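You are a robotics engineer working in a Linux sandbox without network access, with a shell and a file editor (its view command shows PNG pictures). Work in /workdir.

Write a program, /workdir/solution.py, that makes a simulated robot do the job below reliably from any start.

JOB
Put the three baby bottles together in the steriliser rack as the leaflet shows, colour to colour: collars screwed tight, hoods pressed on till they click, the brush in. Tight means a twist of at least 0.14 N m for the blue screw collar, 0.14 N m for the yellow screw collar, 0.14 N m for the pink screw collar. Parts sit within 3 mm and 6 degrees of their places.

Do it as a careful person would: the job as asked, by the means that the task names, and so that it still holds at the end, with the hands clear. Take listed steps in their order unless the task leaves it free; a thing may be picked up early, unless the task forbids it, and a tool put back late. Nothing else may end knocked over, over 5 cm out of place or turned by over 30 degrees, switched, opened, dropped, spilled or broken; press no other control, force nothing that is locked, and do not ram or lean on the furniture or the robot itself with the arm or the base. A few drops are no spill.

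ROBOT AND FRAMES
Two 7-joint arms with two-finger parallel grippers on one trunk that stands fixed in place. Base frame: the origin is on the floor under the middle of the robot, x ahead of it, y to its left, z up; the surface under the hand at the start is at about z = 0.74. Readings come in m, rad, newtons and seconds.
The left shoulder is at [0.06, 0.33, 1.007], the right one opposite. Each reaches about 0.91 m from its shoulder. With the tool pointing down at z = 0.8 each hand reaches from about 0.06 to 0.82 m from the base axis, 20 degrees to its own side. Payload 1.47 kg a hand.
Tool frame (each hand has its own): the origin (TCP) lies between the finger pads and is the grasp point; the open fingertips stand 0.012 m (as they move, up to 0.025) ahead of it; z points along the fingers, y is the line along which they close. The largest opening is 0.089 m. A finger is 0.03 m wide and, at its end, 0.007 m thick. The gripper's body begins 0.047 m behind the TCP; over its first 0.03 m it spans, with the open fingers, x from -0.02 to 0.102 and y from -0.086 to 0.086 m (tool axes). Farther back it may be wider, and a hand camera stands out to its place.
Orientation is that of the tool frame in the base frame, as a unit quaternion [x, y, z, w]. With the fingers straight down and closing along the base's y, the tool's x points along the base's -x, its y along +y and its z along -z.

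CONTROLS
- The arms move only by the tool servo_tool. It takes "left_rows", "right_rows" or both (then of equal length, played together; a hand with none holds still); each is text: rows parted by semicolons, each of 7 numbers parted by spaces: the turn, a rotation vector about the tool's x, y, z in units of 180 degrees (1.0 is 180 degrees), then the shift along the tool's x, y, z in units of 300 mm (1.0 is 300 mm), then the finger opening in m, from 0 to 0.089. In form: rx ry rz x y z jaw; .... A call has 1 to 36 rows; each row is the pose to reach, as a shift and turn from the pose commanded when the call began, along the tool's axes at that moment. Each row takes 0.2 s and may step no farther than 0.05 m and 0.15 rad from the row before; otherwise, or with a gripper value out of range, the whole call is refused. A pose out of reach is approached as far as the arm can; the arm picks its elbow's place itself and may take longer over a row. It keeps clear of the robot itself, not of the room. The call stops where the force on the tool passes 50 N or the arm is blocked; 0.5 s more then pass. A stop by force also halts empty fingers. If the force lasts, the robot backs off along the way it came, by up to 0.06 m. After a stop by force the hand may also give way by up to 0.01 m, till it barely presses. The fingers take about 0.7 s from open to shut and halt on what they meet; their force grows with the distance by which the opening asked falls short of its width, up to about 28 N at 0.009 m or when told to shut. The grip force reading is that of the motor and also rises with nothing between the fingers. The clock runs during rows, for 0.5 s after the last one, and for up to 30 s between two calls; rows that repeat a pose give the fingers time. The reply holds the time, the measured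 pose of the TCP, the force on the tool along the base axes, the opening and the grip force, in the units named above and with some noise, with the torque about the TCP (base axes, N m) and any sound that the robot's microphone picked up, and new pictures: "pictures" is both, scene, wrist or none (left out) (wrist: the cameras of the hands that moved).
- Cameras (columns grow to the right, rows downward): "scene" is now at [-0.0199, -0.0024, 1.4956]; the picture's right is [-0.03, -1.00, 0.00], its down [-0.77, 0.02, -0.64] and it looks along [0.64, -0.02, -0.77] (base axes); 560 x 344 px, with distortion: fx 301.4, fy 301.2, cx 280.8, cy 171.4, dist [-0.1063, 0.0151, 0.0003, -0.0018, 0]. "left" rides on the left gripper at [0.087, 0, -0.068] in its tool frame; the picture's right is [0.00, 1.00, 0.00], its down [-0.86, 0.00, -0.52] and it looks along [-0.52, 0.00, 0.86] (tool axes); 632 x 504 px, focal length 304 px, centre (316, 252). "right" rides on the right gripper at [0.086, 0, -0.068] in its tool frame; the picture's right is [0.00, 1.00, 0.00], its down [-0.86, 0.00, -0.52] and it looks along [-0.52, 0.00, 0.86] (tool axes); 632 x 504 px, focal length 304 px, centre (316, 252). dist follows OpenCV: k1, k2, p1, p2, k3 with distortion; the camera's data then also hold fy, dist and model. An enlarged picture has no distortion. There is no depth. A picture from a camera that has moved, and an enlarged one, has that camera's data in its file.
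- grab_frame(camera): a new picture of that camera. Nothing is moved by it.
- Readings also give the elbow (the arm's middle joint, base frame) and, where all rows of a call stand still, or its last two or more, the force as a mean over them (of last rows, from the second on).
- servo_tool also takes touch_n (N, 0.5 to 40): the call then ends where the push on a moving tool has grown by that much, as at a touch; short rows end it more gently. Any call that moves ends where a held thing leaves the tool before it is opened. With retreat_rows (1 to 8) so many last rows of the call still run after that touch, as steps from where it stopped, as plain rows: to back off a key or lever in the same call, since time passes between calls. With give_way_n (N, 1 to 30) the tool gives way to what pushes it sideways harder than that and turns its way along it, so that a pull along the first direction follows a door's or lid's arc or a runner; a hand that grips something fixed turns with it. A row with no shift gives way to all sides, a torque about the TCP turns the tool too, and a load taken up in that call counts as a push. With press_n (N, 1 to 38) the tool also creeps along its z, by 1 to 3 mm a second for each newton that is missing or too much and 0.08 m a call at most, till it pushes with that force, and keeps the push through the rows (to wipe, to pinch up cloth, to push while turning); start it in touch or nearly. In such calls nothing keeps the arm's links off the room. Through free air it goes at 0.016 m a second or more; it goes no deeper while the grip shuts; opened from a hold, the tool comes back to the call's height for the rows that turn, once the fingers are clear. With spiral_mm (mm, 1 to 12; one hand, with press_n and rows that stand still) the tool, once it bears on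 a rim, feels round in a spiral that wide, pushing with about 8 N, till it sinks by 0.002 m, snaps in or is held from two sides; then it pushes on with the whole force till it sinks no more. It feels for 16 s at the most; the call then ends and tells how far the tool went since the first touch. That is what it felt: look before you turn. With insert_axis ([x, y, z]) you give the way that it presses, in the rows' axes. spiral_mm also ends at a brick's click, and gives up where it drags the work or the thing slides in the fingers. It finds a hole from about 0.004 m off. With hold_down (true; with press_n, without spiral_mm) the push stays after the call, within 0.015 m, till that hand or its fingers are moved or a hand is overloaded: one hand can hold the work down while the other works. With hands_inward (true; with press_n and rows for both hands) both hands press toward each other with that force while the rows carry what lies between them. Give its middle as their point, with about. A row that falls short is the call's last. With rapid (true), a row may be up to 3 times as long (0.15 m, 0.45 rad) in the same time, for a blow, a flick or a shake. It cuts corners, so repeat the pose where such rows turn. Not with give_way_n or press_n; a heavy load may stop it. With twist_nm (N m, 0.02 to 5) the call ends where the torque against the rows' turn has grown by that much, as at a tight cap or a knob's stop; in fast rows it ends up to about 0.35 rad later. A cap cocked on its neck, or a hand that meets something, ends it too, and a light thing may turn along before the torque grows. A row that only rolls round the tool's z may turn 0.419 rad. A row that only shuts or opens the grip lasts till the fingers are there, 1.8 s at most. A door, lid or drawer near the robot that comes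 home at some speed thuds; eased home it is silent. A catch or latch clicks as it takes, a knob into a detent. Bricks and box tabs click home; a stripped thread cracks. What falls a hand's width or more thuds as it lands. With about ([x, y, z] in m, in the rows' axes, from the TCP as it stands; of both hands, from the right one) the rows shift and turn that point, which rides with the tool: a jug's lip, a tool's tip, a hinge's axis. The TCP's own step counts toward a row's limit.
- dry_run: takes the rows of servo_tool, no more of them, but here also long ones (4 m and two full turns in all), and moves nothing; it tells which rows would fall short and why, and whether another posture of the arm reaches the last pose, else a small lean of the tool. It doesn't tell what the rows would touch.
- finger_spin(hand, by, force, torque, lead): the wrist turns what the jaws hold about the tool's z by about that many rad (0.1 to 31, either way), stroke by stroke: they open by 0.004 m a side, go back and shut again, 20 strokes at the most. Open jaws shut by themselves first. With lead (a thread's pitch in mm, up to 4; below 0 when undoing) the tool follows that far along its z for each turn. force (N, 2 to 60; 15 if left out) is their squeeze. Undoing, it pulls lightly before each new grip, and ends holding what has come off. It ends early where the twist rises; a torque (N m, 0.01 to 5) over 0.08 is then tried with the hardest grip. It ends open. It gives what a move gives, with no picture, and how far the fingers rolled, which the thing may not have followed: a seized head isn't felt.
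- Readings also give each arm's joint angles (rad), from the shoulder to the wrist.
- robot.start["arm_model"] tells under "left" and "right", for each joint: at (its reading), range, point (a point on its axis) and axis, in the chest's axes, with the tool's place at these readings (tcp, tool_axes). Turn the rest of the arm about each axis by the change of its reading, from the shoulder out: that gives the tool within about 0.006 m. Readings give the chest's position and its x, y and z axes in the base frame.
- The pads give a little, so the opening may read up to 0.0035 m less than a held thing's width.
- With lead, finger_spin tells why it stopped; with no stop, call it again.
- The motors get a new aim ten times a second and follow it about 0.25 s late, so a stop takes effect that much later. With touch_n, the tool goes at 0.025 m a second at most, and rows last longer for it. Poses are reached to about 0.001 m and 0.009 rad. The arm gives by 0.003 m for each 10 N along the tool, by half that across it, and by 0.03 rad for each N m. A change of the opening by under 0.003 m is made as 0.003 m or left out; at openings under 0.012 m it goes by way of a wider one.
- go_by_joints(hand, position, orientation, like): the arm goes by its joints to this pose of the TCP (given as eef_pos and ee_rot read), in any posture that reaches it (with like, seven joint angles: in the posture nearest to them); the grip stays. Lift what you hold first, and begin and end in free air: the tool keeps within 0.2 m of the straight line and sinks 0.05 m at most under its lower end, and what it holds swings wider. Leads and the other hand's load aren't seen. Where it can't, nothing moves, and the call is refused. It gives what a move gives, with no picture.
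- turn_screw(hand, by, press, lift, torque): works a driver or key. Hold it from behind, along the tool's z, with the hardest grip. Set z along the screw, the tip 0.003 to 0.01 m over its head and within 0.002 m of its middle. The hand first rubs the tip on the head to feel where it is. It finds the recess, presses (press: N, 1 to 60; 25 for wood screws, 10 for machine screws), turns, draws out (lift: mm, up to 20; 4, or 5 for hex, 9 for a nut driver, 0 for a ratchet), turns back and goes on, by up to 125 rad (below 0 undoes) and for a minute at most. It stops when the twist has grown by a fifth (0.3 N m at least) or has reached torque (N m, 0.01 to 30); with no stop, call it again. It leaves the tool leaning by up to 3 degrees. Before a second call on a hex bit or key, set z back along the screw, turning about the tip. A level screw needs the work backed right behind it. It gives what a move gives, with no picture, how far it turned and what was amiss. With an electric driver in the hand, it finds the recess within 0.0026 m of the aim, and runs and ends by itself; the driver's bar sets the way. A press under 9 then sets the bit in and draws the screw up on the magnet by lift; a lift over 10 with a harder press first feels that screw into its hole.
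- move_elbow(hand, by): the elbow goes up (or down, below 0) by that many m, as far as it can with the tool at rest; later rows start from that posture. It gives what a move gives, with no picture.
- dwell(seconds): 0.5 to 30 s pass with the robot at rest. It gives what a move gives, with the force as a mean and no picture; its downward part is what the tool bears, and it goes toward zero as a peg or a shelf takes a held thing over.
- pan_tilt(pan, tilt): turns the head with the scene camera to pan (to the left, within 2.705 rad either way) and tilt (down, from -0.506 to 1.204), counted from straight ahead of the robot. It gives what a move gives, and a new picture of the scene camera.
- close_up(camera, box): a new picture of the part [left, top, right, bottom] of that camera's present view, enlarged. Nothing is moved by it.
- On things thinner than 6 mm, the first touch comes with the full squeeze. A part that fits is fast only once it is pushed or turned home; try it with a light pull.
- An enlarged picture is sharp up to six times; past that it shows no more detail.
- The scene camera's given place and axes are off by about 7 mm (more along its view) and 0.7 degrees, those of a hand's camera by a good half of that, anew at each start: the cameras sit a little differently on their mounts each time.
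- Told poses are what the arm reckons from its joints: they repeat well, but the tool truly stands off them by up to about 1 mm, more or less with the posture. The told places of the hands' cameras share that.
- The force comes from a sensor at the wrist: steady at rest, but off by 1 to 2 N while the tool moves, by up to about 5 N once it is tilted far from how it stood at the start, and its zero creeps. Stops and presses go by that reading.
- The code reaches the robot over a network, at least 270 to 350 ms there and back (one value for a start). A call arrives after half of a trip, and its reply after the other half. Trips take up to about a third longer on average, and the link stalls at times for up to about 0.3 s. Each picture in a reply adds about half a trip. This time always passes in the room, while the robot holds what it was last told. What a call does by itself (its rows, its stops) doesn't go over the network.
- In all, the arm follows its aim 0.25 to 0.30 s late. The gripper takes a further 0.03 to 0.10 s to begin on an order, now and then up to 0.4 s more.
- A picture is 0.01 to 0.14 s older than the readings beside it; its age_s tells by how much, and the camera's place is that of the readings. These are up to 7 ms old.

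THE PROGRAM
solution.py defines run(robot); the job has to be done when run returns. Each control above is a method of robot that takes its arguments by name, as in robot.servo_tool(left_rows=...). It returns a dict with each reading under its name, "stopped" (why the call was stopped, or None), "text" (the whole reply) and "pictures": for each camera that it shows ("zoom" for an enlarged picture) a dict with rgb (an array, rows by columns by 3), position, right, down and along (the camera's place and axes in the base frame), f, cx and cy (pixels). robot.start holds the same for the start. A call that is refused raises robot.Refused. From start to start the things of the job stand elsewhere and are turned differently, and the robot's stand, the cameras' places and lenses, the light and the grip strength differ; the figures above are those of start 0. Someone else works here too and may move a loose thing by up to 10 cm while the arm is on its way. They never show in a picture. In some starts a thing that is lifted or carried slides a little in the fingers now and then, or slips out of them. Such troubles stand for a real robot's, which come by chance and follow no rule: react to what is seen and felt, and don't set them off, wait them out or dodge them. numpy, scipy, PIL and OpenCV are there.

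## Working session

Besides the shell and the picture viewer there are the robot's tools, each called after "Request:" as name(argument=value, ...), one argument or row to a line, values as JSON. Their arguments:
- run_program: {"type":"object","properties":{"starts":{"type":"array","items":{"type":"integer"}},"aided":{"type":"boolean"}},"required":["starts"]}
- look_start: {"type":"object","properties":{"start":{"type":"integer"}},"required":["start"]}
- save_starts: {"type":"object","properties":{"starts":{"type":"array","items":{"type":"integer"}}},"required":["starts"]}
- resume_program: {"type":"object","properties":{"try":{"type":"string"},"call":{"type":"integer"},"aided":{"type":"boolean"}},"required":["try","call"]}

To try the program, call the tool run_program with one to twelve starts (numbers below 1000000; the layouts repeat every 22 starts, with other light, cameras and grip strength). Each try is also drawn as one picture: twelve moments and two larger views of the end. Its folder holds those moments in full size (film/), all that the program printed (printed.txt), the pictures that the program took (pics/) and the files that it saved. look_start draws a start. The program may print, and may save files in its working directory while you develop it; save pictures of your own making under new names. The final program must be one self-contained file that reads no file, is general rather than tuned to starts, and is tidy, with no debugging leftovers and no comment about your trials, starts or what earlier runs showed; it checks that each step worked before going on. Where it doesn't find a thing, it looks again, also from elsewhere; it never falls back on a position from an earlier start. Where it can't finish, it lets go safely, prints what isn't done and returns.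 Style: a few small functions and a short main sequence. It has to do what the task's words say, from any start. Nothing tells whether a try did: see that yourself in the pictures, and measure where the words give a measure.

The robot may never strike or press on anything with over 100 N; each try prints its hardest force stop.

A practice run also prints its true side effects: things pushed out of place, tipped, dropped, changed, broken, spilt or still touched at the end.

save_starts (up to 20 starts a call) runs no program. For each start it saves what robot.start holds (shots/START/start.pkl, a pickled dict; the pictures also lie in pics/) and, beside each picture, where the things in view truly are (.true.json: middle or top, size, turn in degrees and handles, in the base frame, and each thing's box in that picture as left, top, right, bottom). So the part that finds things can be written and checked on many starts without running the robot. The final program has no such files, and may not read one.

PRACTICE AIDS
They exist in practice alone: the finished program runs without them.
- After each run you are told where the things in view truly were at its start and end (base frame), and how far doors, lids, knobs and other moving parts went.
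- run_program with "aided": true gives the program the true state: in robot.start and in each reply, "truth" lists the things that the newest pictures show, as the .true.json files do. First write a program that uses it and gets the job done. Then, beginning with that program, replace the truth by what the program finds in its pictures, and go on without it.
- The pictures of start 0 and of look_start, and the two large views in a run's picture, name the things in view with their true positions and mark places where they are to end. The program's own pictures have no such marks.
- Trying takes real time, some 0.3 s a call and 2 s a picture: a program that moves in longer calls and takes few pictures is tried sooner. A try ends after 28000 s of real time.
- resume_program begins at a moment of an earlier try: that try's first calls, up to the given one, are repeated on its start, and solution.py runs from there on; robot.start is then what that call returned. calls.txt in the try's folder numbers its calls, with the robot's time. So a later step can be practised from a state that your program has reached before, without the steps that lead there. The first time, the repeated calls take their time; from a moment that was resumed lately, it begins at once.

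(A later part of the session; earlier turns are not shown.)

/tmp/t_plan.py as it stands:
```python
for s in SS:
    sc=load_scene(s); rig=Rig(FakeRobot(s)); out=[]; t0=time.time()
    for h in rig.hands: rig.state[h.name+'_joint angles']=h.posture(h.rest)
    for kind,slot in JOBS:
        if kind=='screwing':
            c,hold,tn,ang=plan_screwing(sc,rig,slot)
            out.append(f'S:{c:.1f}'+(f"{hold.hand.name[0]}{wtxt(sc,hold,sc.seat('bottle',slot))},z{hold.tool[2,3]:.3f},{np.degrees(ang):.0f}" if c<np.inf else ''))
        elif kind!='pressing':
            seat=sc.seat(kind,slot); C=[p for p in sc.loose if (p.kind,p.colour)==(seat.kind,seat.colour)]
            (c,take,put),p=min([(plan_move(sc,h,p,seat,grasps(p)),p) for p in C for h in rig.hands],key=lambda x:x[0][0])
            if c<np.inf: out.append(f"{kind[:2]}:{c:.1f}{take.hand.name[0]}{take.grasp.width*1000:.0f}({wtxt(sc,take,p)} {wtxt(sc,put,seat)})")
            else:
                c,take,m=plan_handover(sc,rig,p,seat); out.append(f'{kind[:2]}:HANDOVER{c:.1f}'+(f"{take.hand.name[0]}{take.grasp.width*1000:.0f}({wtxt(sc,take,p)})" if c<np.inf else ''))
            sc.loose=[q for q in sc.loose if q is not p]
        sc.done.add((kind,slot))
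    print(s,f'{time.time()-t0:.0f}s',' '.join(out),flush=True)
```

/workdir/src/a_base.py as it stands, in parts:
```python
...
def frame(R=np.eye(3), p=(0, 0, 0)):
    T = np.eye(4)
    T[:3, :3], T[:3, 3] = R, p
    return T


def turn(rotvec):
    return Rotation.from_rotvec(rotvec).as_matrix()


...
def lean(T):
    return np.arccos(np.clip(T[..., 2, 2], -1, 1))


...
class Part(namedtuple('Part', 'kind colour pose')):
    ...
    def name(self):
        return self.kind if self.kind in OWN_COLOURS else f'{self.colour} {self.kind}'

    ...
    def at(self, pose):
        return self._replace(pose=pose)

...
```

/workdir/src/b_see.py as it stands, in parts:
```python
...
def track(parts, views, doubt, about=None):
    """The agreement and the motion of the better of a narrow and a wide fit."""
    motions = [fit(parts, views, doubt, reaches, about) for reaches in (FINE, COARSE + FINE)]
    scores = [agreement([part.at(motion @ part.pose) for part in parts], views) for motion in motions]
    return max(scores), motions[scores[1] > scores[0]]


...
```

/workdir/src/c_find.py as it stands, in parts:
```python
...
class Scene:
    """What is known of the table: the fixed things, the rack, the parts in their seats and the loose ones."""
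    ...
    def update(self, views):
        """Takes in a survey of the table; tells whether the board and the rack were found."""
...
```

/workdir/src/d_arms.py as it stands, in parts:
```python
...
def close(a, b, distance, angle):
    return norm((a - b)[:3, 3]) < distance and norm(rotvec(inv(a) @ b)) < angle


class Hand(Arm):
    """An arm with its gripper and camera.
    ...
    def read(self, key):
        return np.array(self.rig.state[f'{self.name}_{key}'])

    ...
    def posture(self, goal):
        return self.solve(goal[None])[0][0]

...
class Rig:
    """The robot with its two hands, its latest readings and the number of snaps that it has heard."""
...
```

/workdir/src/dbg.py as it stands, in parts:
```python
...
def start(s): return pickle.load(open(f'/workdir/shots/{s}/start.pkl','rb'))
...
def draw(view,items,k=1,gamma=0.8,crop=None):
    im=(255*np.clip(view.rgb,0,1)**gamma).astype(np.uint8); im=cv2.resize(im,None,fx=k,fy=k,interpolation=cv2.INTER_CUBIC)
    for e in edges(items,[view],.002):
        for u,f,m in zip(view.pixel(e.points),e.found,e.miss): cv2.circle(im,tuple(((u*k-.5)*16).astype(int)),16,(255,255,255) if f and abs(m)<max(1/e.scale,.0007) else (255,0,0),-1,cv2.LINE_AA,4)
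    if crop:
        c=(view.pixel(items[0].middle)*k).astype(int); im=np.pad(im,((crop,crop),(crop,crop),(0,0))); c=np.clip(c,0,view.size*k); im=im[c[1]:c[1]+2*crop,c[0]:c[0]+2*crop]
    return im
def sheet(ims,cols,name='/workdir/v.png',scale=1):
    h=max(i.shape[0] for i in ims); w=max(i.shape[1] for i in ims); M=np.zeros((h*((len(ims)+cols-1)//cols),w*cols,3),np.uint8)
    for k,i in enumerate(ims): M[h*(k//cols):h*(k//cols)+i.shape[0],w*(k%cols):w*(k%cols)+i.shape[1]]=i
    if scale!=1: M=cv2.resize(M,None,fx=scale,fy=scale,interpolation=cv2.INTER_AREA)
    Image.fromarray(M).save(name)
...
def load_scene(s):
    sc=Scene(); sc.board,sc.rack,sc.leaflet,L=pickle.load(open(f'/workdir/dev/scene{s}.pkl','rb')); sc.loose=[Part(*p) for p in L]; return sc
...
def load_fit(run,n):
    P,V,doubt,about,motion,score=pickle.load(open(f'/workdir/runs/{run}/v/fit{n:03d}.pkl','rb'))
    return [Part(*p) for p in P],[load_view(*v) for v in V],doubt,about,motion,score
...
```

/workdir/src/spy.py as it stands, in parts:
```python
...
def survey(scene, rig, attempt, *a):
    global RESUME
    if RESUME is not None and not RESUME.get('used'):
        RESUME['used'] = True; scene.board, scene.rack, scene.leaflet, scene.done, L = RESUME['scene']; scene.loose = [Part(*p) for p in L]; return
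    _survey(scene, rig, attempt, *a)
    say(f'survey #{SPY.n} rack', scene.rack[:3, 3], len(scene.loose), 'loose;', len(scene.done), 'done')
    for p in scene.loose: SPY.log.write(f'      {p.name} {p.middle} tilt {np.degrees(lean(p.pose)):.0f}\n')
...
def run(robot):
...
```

```bash
cd /workdir; sed -i 's/return max(scores), motions\[scores\[1\] > scores\[0\]\]/return max(scores), motions[np.argmax(scores)]/' src/b_see.py
cat /tmp/tp1.out
cat > /tmp/mock.py <<'E'
class Mock:
    Refused=KeyError
    def __init__(s,n):
        s.start=start(n); s.st=dict(s.start); s.rows=0; s.calls=0; s.turned=0
    def servo_tool(s,**k):
        s.calls+=1; s.st=dict(s.st); s.st['text']='heard: snap' if 'press_n' in k else ''; s.st['stopped']=None
        for h in RIG.hands:
            if h.name+'_rows' in k:
                R=np.array([r.split() for r in k[h.name+'_rows'].split(';')],float); s.rows+=len(R); assert len(R)<=36
                Ts=[np.eye(4)]+[frame(turn(r[:3]*np.pi),r[3:6]*.3) for r in R]
                for a,b in zip(Ts,Ts[1:]): assert close(a,b,.05,.15),'step'
                assert 0<=R[-1,6]<=.089
                T=h.pose@Ts[-1]; s.set(h,T); s.st[h.name+'_grip_width']=R[-1,6] or h.span
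                if 'twist_nm' in k: s.turned+=R[-1,2]*np.pi
                m=max(0,s.turned-12)*.5 if R[-1,6]==0 and 'twist_nm' in k else 0; s.st[h.name+'_moment']=[0,0,m]
                if m>.24: s.turned=0
        return s.st
    def set(s,h,T):
        s.st[h.name+'_eef_pos']=T[:3,3].tolist(); s.st[h.name+'_ee_rot']=Rotation.from_matrix(T[:3,:3]).as_quat().tolist(); s.st[h.name+'_joint angles']=h.posture(T).tolist()
_R=Rig.__init__
def _r(self,robot):
    global RIG; _R(self,robot); RIG=self
Rig.__init__=_r
class MV:
    def __init__(s,h): s.tool=h.pose; s.screens=[]
Hand.view=lambda h:MV(h)
def track(*a): return .9,np.eye(4)
def agreement(*a): return .9
def upd(self,views):
    if self.rack is None: self.__dict__.update(load_scene(S).__dict__)
    return True
Scene.update=upd
_f=feasible
def feasible(w,p):
    w=_f(w,p); OUT.append(f"{p.kind[:2]}{w.hand.name[0]}{w.grasp.width*1000:.0f}:{w.cost:.1f}/{180-np.degrees(lean(w.tool)):.0f}"); return w
for S in SS:
    OUT=[]; t0=time.time(); m=Mock(S); run(m); print(S,f'{time.time()-t0:.0f}s rows {m.rows} calls {m.calls}',' '.join(OUT),flush=True)
E
(echo "SS=[2]"; cat /tmp/mock.py) | src/py; cat /tmp/tp1.out
```

```text
0 70s br:0.2r22(0/30 0/30) bo:0.2l55(0/30 0/28) bo:0.4r55(15/30 15/28) bo:2.6r55(30/7 60/23) ve:0.2r40(0/14 0/28) ve:2.7l40(15/8 75/10) ve:3.5l40(18/12 90/9) te:0.2l29(1/11 0/30) te:0.3l29(0/9 0/30) te:0.3l29(0/9 0/30) co:1.0r52(10/9 15/25) co:1.2r52(13/8 15/19) co:0.9l52(0/10 0/19) S:5.5r64/9,z0.822,105 S:5.3l64/11,z0.822,105 S:5.3r64/11,z0.822,105 ho:0.8r49(0/13 0/30) ho:0.8l49(8/6 0/30) ho:0.8l49(0/13 0/23)
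1 86s br:0.8r22(30/27 30/30) bo:0.2l55(0/30 0/28) bo:0.4r55(15/18 15/28) bo:0.4r55(15/30 15/26) ve:0.2r40(0/11 0/28) ve:1.6l40(13/12 60/30) ve:2.4l40(28/6 45/30) te:0.3l29(0/9 0/30) te:1.9l29(24/6 45/16) te:4.1l29(12/5 97/16) co:1.1r52(18/6 0/22) co:0.9r52(0/11 0/28) co:0.9l52(0/10 0/19) S:5.5r64/9,z0.822,105 S:5.3l64/11,z0.822,105 S:5.3r64/11,z0.822,105 ho:0.8r49(0/13 0/30) ho:1.1l49(15/9 15/28) ho:1.0l49(0/13 0/23)
Not done: nothing
2 89s rows 2359 calls 349 brr22:0.2/15 brr22:0.1/15 bol55:0.2/15 bol55:0.1/15 bor55:0.1/0 bor55:0.1/0 bor55:0.0/0 bor55:0.0/0 vel40:0.1/0 vel40:0.1/0 vel40:0.7/31 vel40:0.9/45 vel40:0.3/14 vel40:1.4/60 tel29:0.2/0 tel29:0.0/0 tel29:0.7/15 tel29:0.1/15 tel29:0.4/13 tel29:0.2/15 col52:0.4/0 col52:0.0/0 cor52:0.8/9 cor52:0.1/15 col52:0.9/11 col52:0.2/15 col52:1.2/0 cor52:1.4/0 col52:1.2/0 hor49:0.8/9 hor49:0.3/15 hol49:0.8/23 hol49:1.0/45 hol49:0.6/15 hol49:0.1/15 hol0:0.0/0 hor0:0.1/0 hol0:0.1/0
0 70s br:0.2r22(0/30 0/30) bo:0.2l55(0/30 0/28) bo:0.4r55(15/30 15/28) bo:2.6r55(30/7 60/23) ve:0.2r40(0/14 0/28) ve:2.7l40(15/8 75/10) ve:3.5l40(18/12 90/9) te:0.2l29(1/11 0/30) te:0.3l29(0/9 0/30) te:0.3l29(0/9 0/30) co:1.0r52(10/9 15/25) co:1.2r52(13/8 15/19) co:0.9l52(0/10 0/19) S:5.5r64/9,z0.822,105 S:5.3l64/11,z0.822,105 S:5.3r64/11,z0.822,105 ho:0.8r49(0/13 0/30) ho:0.8l49(8/6 0/30) ho:0.8l49(0/13 0/23)
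1 86s br:0.8r22(30/27 30/30) bo:0.2l55(0/30 0/28) bo:0.4r55(15/18 15/28) bo:0.4r55(15/30 15/26) ve:0.2r40(0/11 0/28) ve:1.6l40(13/12 60/30) ve:2.4l40(28/6 45/30) te:0.3l29(0/9 0/30) te:1.9l29(24/6 45/16) te:4.1l29(12/5 97/16) co:1.1r52(18/6 0/22) co:0.9r52(0/11 0/28) co:0.9l52(0/10 0/19) S:5.5r64/9,z0.822,105 S:5.3l64/11,z0.822,105 S:5.3r64/11,z0.822,105 ho:0.8r49(0/13 0/30) ho:1.1l49(15/9 15/28) ho:1.0l49(0/13 0/23)
10 89s br:0.4r22(15/30 15/30) bo:0.2l55(0/30 0/28) bo:HANDOVER5.5r55(33/1) bo:0.4r55(15/30 15/26) ve:1.2l40(18/10 45/23) ve:1.9r40(26/11 60/30) ve:2.6l40(26/7 60/30) te:0.4l29(0/9 0/30) te:0.7l29(12/8 15/30) te:0.9l29(15/6 15/30) co:0.9r52(0/10 0/24) co:0.8r52(0/10 0/28) co:0.9l52(0/10 0/19) S:5.5r64/9,z0.822,105 S:5.3l64/11,z0.822,105 S:5.3r64/11,z0.822,105 ho:0.8r49(0/13 0/30) ho:0.8l49(0/13 0/30) ho:0.8l49(0/13 0/23)
```

```bash
cd /workdir; python3 - <<'E'
p='src/spy.py'; s=open(p).read()
s=s.replace("    global RESUME\n    if RESUME is not None and","    global RESUME\n    if attempt > globals().get('MOST', 99): raise SystemExit\n    if RESUME is not None and")
open(p,'w').write(s)
E
src/build dev "MOST=2"; cp /tmp/mock.py /tmp/t_plan.py dev/
```

```text
1344 lines
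```

Request:
run_program(
  starts=[2,7],
  aided=true,
)

```text
start 2: the program ran to its end; ended at 238 s after 63 calls; force stops 0; side effects: none; picture: runs/028_start2/film.png
truly, at the start (base frame, m): blue baby bottle middle [0.689, -0.193, 0.808], turned -36.0 degrees; vent tube middle [0.649, 0.195, 0.766], turned -152.0 degrees; rubber teat middle [0.733, 0.28, 0.773], turned -160.0 degrees; yellow baby bottle middle [0.723, 0.193, 0.808], turned -90.0 degrees; vent tube middle [0.673, 0.339, 0.766], turned -145.0 degrees; rubber teat middle [0.439, 0.337, 0.767], turned -26.0 degrees; pink baby bottle middle [0.712, -0.37, 0.808], turned -145.0 degrees; vent tube middle [0.609, 0.409, 0.777], turned -6.0 degrees; rubber teat middle [0.722, -0.012, 0.773], turned 123.0 degrees; teat brush middle [0.757, -0.099, 0.808], turned -32.0 degrees; blue screw collar middle [0.446, -0.248, 0.763], turned -90.0 degrees; blue bottle hood middle [0.723, 0.093, 0.773], turned 90.0 degrees; yellow screw collar middle [0.463, -0.162, 0.766], turned 94.0 degrees; yellow bottle hood middle [0.443, -0.364, 0.769], turned 23.0 degrees; pink screw collar middle [0.443, -0.023, 0.762], turned -105.0 degrees; pink bottle hood middle [0.789, 0.356, 0.77], turned 171.0 degrees
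truly, at the end (base frame, m): blue baby bottle middle [0.542, 0.098, 0.816], turned -9.0 degrees; vent tube middle [0.649, 0.195, 0.766], turned -152.0 degrees; rubber teat middle [0.733, 0.28, 0.773], turned -160.0 degrees; yellow baby bottle middle [0.723, 0.193, 0.808], turned -90.0 degrees; vent tube middle [0.673, 0.339, 0.766], turned -145.0 degrees; rubber teat middle [0.439, 0.337, 0.767], turned -26.0 degrees; pink baby bottle middle [0.542, -0.092, 0.816], turned -110.0 degrees; vent tube middle [0.609, 0.409, 0.777], turned -6.0 degrees; rubber teat middle [0.722, -0.012, 0.773], turned 123.0 degrees; teat brush middle [0.604, -0.044, 0.816], turned -9.0 degrees; blue screw collar middle [0.446, -0.248, 0.763], turned -90.0 degrees; blue bottle hood middle [0.723, 0.093, 0.773], turned 90.0 degrees; yellow screw collar middle [0.463, -0.162, 0.766], turned 94.0 degrees; yellow bottle hood middle [0.443, -0.364, 0.769], turned 23.0 degrees; pink screw collar middle [0.443, -0.023, 0.762], turned -105.0 degrees; pink bottle hood middle [0.789, 0.356, 0.77], turned 171.0 degrees
survey #4 rack [0.5426 0.0036 0.76  ] 16 loose; 0 done
== brush socket #4 t=15.2 real=40
brush (socket): the brush is not where it was
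survey #24 rack [0.5418 0.0037 0.76  ] 15 loose; 1 done
== bottle yellow #24 t=96.9 real=87
bottle (yellow): the yellow bottle is not where it was
survey #33 rack [0.5419 0.004  0.76  ] 15 loose; 1 done
== bottle pink #33 t=134.5 real=116
== bottle blue #46 t=181.2 real=149
== bottle yellow #58 t=217.5 real=175
bottle (yellow): the yellow bottle is not where it was
real 185 s, sim 237.6 s

start 7: the program ran to its end; ended at 203 s after 54 calls; force stops 0; side effects: none; picture: runs/028_start7/film.png
truly, at the start (base frame, m): blue baby bottle middle [0.727, -0.112, 0.808], turned -14.0 degrees; vent tube middle [0.706, 0.464, 0.766], turned 96.0 degrees; rubber teat middle [0.491, 0.338, 0.773], turned -165.0 degrees; yellow baby bottle middle [0.693, 0.088, 0.808], turned 15.0 degrees; vent tube middle [0.642, 0.311, 0.766], turned 127.0 degrees; rubber teat middle [0.569, 0.275, 0.773], turned 83.0 degrees; pink baby bottle middle [0.697, -0.246, 0.808], turned 79.0 degrees; vent tube middle [0.451, 0.074, 0.777], turned -28.0 degrees; rubber teat middle [0.681, 0.381, 0.773], turned 15.0 degrees; teat brush middle [0.723, 0.023, 0.808], turned 90.0 degrees; blue screw collar middle [0.469, -0.133, 0.766], turned 142.0 degrees; blue bottle hood middle [0.759, 0.384, 0.773], turned 32.0 degrees; yellow screw collar middle [0.516, -0.263, 0.766], turned 84.0 degrees; yellow bottle hood middle [0.609, -0.294, 0.773], turned 117.0 degrees; pink screw collar middle [0.608, -0.092, 0.766], turned 90.0 degrees; pink bottle hood middle [0.442, 0.19, 0.769], turned -2.0 degrees
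truly, at the end (base frame, m): blue baby bottle middle [0.727, -0.112, 0.808], turned -14.0 degrees; vent tube middle [0.706, 0.466, 0.766], turned 96.0 degrees; rubber teat middle [0.491, 0.338, 0.773], turned -165.0 degrees; yellow baby bottle middle [0.693, 0.088, 0.808], turned 15.0 degrees; vent tube middle [0.641, 0.313, 0.766], turned 127.0 degrees; rubber teat middle [0.569, 0.275, 0.773], turned 83.0 degrees; pink baby bottle middle [0.543, 0.008, 0.816], turned 92.0 degrees; vent tube middle [0.451, 0.074, 0.777], turned -28.0 degrees; rubber teat middle [0.681, 0.381, 0.773], turned 15.0 degrees; teat brush middle [0.605, 0.056, 0.816], turned 91.0 degrees; blue screw collar middle [0.469, -0.133, 0.766], turned 142.0 degrees; blue bottle hood middle [0.759, 0.384, 0.773], turned 32.0 degrees; yellow screw collar middle [0.516, -0.263, 0.766], turned 84.0 degrees; yellow bottle hood middle [0.609, -0.294, 0.773], turned 117.0 degrees; pink screw collar middle [0.608, -0.092, 0.766], turned 90.0 degrees; pink bottle hood middle [0.442, 0.19, 0.769], turned -2.0 degrees
survey #4 rack [0.5424 0.1035 0.76  ] 16 loose; 0 done
== brush socket #4 t=15.4 real=38
brush (socket): the brush is not where it was
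survey #25 rack [0.5419 0.1038 0.76  ] 15 loose; 1 done
== bottle yellow #25 t=98.3 real=87
bottle (yellow): the yellow bottle is not where it was
survey #37 rack [0.5421 0.104  0.76  ] 15 loose; 1 done
== bottle pink #37 t=145.6 real=118
== bottle blue #50 t=189.2 real=152
bottle (blue): the blue bottle is not where it was
real 161 s, sim 202.4 s
```

```bash
cd /workdir; grep -E "fit|==|way|TROU" runs/028_start2/trace.txt | grep -v "^ *\(File\|ret\|rai\)" | cut -c1-150; grep -E "fit|==|TROU" runs/028_start7/trace.txt | cut -c1-150 | tail -28
```

```text
    == brush socket #4 t=15.2 real=40
      way right cost=0.2 w=0.022 slant=15 tilt=15 p=[ 0.7536 -0.0991  0.8548] q=[ 0.33  0.85 -0.01  1.2  -0.02  0.83  0.08]
      fit1 brush n=1 was=0.46 score=0.48 d=[-0.3 -0.2  0. ] rot=0.0 err=[-0.9  0.4  0.3] tilt 0.0/0
      fit2 brush n=1 was=0.48 score=0.48 d=[-0. -0.  0.] rot=0.0 err=[-0.9  0.4  0.3] tilt 0.0/0
      fit3 brush n=2 was=0.52 score=0.52 d=[-0.2  0.1  0. ] rot=0.0 err=[-1.1  0.5  0.3] tilt 0.0/0
      fit4 brush n=1 was=0.51 score=0.51 d=[-0.1  0.   0. ] rot=0.0 err=[-1.2  0.5  0.3] tilt 0.0/0
      fit5 held brush n=1 was=0.51 score=0.54 d=[1.2 0.4 0.8] rot=1.5 err=[-0.1  0.6  1.4] tilt 1.6/0
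      way right cost=0.1 w=0.022 slant=15 tilt=15 p=[ 0.5998 -0.045   0.8619] q=[ 0.48  0.42  0.    1.89  0.01  0.57 -0.05]
      fit6 held brush n=1 was=0.48 score=0.50 d=[0.7 0.6 0.3] rot=1.1 err=[-0.5 -0.2  0.6] tilt 1.2/0
      fit7 yellow ring n=1 was=0.72 score=0.72 d=[-0.2 -0.1 -0.1] rot=0.0 
      fit8 held brush n=1 was=0.49 score=0.49 d=[0.5 0.4 1.1] rot=0.1 err=[-0.7 -0.2  1.6] tilt 0.2/0
      fit9 yellow ring n=2 was=0.75 score=0.75 d=[ 0.2 -0.4  1. ] rot=0.0 
      fit10 brush n=1 was=0.16 score=0.22 d=[0.8 0.4 0. ] rot=0.2 err=[-0.7  0.1  0. ] tilt 0.2/0
    TROUBLE the brush is not where it was
    == bottle yellow #24 t=96.9 real=87
      way left cost=0.2 w=0.055 slant=15 tilt=15 p=[0.721  0.1937 0.8304] q=[ 0.2   0.67  0.    1.58  0.    0.63 -0.  ]
      fit11 yellow bottle n=1 was=0.04 score=0.05 d=[-4.1  2.2  0. ] rot=0.0 err=[-4.4  2.5 -0.2] tilt 0.0/0
    TROUBLE the yellow bottle is not where it was
    hand, part = way.hand, reach(scene, way, part, doubt)
    == bottle pink #33 t=134.5 real=116
      way right cost=0.2 w=0.055 slant=0 tilt=0 p=[ 0.7114 -0.3695  0.8309] q=[-0.06  0.77  0.    1.33 -0.    1.05 -0.06]
      fit12 pink bottle n=1 was=0.45 score=0.66 d=[0.7 0.  0. ] rot=0.0 err=[0.1 0.5 0.1] tilt 0.0/0
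      fit13 pink bottle n=1 was=0.66 score=0.66 d=[0. 0. 0.] rot=0.0 err=[0.1 0.6 0.1] tilt 0.0/0
      fit14 pink bottle n=2 was=0.74 score=0.75 d=[0.  0.2 0. ] rot=0.0 err=[0.2 0.8 0.1] tilt 0.0/0
      fit15 pink bottle n=1 was=0.78 score=0.78 d=[0.  0.1 0. ] rot=0.0 err=[0.2 0.8 0.1] tilt 0.0/0
      fit16 held pink bottle n=1 was=0.80 score=0.87 d=[0.2 0.4 0.2] rot=0.3 err=[ 0.6 -0.2  0.6] tilt 0.5/0
      way right cost=0.1 w=0.055 slant=0 tilt=0 p=[ 0.5403 -0.0918  0.8375] q=[ 0.46  0.37  0.    1.95  0.01  0.82 -0.07]
      fit17 held pink bottle n=1 was=0.84 score=0.86 d=[0.2 0.2 0. ] rot=0.1 err=[-0.3  0.6  0.6] tilt 0.5/1
      fit18 pink ring n=1 was=0.60 score=0.72 d=[-0.4 -0.9 -0.4] rot=0.0 
      fit19 held pink bottle n=1 was=0.76 score=0.79 d=[ 0.2  0.1 -0.2] rot=0.1 err=[-0.4  0.1  0.7] tilt 0.1/0
      fit20 pink ring n=2 was=0.78 score=0.79 d=[ 0.   0.  -0.2] rot=0.0 
      fit21 pink bottle n=1 was=0.62 score=0.74 d=[0.3 0.5 0.1] rot=0.2 err=[-0.5  0.6  0.1] tilt 0.2/0
    == bottle blue #46 t=181.2 real=149
      way right cost=0.1 w=0.055 slant=0 tilt=0 p=[ 0.6885 -0.1921  0.8307] q=[ 0.21  0.73  0.    1.39 -0.    1.02 -0.05]
      fit22 blue bottle n=1 was=0.74 score=0.79 d=[ 0.3 -0.1  0. ] rot=0.0 err=[-0.2  0.8 -0.1] tilt 0.0/0
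      fit23 blue bottle n=1 was=0.79 score=0.79 d=[ 0. -0.  0.] rot=0.0 err=[-0.2  0.8 -0.1] tilt 0.0/0
      fit24 blue bottle n=2 was=0.84 score=0.83 d=[ 0.3 -0.2  0. ] rot=0.0 err=[ 0.   0.6 -0.1] tilt 0.0/0
      fit25 blue bottle n=1 was=0.86 score=0.88 d=[ 0.1 -0.   0. ] rot=0.0 err=[ 0.2  0.5 -0. ] tilt 0.0/0
      fit26 held blue bottle n=1 was=0.88 score=0.92 d=[ 0.3 -0.2  0.7] rot=0.4 err=[0.5 0.5 0.8] tilt 0.3/0
      way right cost=0.1 w=0.055 slant=0 tilt=0 p=[0.5415 0.0975 0.838 ] q=[ 0.72  0.72  0.    1.39  0.    1.03 -0.05]
      fit27 held blue bottle n=1 was=0.85 score=0.85 d=[-0.  -0.1 -0. ] rot=0.1 err=[0.3 0.8 1. ] tilt 0.1/0
      fit28 blue ring n=1 was=0.81 score=0.83 d=[0.3 0.2 0.3] rot=0.0 
      fit29 held blue bottle n=1 was=0.83 score=0.82 d=[-0.1 -0.1 -0.2] rot=0.1 err=[-0.5  0.7  0.7] tilt 0.2/0
      fit30 blue ring n=2 was=0.84 score=0.85 d=[-0.2  0.1 -0.1] rot=0.0 
      fit31 blue bottle n=1 was=0.70 score=0.72 d=[-0.1  0.   0.3] rot=0.1 err=[-0.1  0.4  0.3] tilt 0.1/0
    == bottle yellow #58 t=217.5 real=175
      way left cost=0.2 w=0.055 slant=15 tilt=15 p=[0.7208 0.1943 0.8303] q=[ 0.2   0.67  0.    1.58  0.    0.63 -0.01]
      fit32 yellow bottle n=1 was=0.09 score=0.07 d=[-5.3 -0.   0. ] rot=0.0 err=[-5.8  0.9 -0.2] tilt 0.0/0
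    TROUBLE the yellow bottle is not where it was
    hand, part = way.hand, reach(scene, way, part, doubt)
      fit1 brush n=1 was=0.43 score=0.45 d=[-0.  -0.3  0. ] rot=0.0 err=[-0.8  0.5  0.1] tilt 0.0/0
      fit2 brush n=1 was=0.45 score=0.45 d=[ 0. -0.  0.] rot=0.0 err=[-0.8  0.5  0.1] tilt 0.0/0
      fit3 brush n=2 was=0.51 score=0.51 d=[-0. -0.  0.] rot=0.0 err=[-0.9  0.5  0.1] tilt 0.0/0
      fit4 brush n=1 was=0.51 score=0.51 d=[-0.  0.  0.] rot=0.0 err=[-0.9  0.5  0.1] tilt 0.0/0
      fit5 held brush n=1 was=0.55 score=0.58 d=[ 0.5 -0.5  2.3] rot=0.2 err=[-0.3 -0.2  2.7] tilt 0.2/0
      fit6 held brush n=1 was=0.49 score=0.53 d=[ 0.3 -0.2 -1.2] rot=1.4 err=[0.2 0.1 0.6] tilt 1.6/0
      fit7 yellow ring n=1 was=0.72 score=0.82 d=[0.6 0.6 0.6] rot=0.0 
      fit8 held brush n=1 was=0.46 score=0.46 d=[ 1.5 -0.9 -0.7] rot=3.9 err=[ 1.3 -1.8  0.7] tilt 3.9/2
      fit9 yellow ring n=2 was=0.76 score=0.84 d=[ 0.3 -0.4  0.9] rot=0.0 
      fit10 brush n=1 was=0.15 score=0.23 d=[0.8 0.1 0.2] rot=0.3 err=[-1.1  0.1  0.2] tilt 0.3/0
    TROUBLE the brush is not where it was
    == bottle yellow #25 t=98.3 real=87
      fit11 yellow bottle n=1 was=0.00 score=0.00 d=[0. 0. 0.] rot=0.0 err=[-1.5  0.4  0.4] tilt 0.0/0
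    TROUBLE the yellow bottle is not where it was
    == bottle pink #37 t=145.6 real=118
      fit12 pink bottle n=1 was=0.39 score=0.57 d=[ 0.7 -0.2  0. ] rot=0.0 err=[-0.1  0.9  0.2] tilt 0.0/0
      fit13 pink bottle n=1 was=0.57 score=0.57 d=[-0. -0.  0.] rot=0.0 err=[-0.1  0.9  0.2] tilt 0.0/0
      fit14 pink bottle n=2 was=0.65 score=0.65 d=[-0.  -0.1  0. ] rot=0.0 err=[-0.1  0.8  0.2] tilt 0.0/0
      fit15 pink bottle n=1 was=0.67 score=0.68 d=[-0.  -0.1  0. ] rot=0.0 err=[-0.2  0.7  0.2] tilt 0.0/0
      fit16 held pink bottle n=1 was=0.69 score=0.85 d=[ 0.5 -0.4  0.3] rot=0.3 err=[-0.3  0.5  0.6] tilt 0.3/0
      fit17 held pink bottle n=1 was=0.86 score=0.85 d=[ 0.1 -0.1  0.1] rot=0.1 err=[0.1 0.4 0.7] tilt 0.3/0
      fit18 pink ring n=1 was=0.62 score=0.74 d=[-0.1 -1.1 -0.6] rot=0.0 
      fit19 held pink bottle n=1 was=0.78 score=0.81 d=[ 0.1 -0.1 -0. ] rot=0.1 err=[0.1 0.5 0.3] tilt 0.3/0
      fit20 pink ring n=2 was=0.73 score=0.73 d=[-0.   0.2 -0.6] rot=0.0 
      fit21 pink bottle n=1 was=0.21 score=0.73 d=[ 1.1  0.1 -0.3] rot=0.2 err=[-0.   0.2 -0.3] tilt 0.2/0
    == bottle blue #50 t=189.2 real=152
      fit22 blue bottle n=1 was=0.00 score=0.00 d=[0. 0. 0.] rot=0.0 err=[-0.7  0.7  0.6] tilt 0.0/0
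    TROUBLE the blue bottle is not where it was
```

```bash
cd /workdir; src/py <<'E'
ims=[]
for run,n in [('028_start2',k) for k in (1,5,8,9,10,11,19,20)]+[('028_start7',k) for k in (11,22,12,21)]:
    P,V,doubt,about,motion,score=load_fit(run,n); im=draw(V[-1],[p.at(motion@p.pose) for p in P])
    cv2.putText(im,f'{n} {P[0].name} {score:.2f}',(5,28),0,1,(255,0,255),2); ims.append(im)
sheet(ims,4,scale=.7)
E
```

```text
(no output)
```

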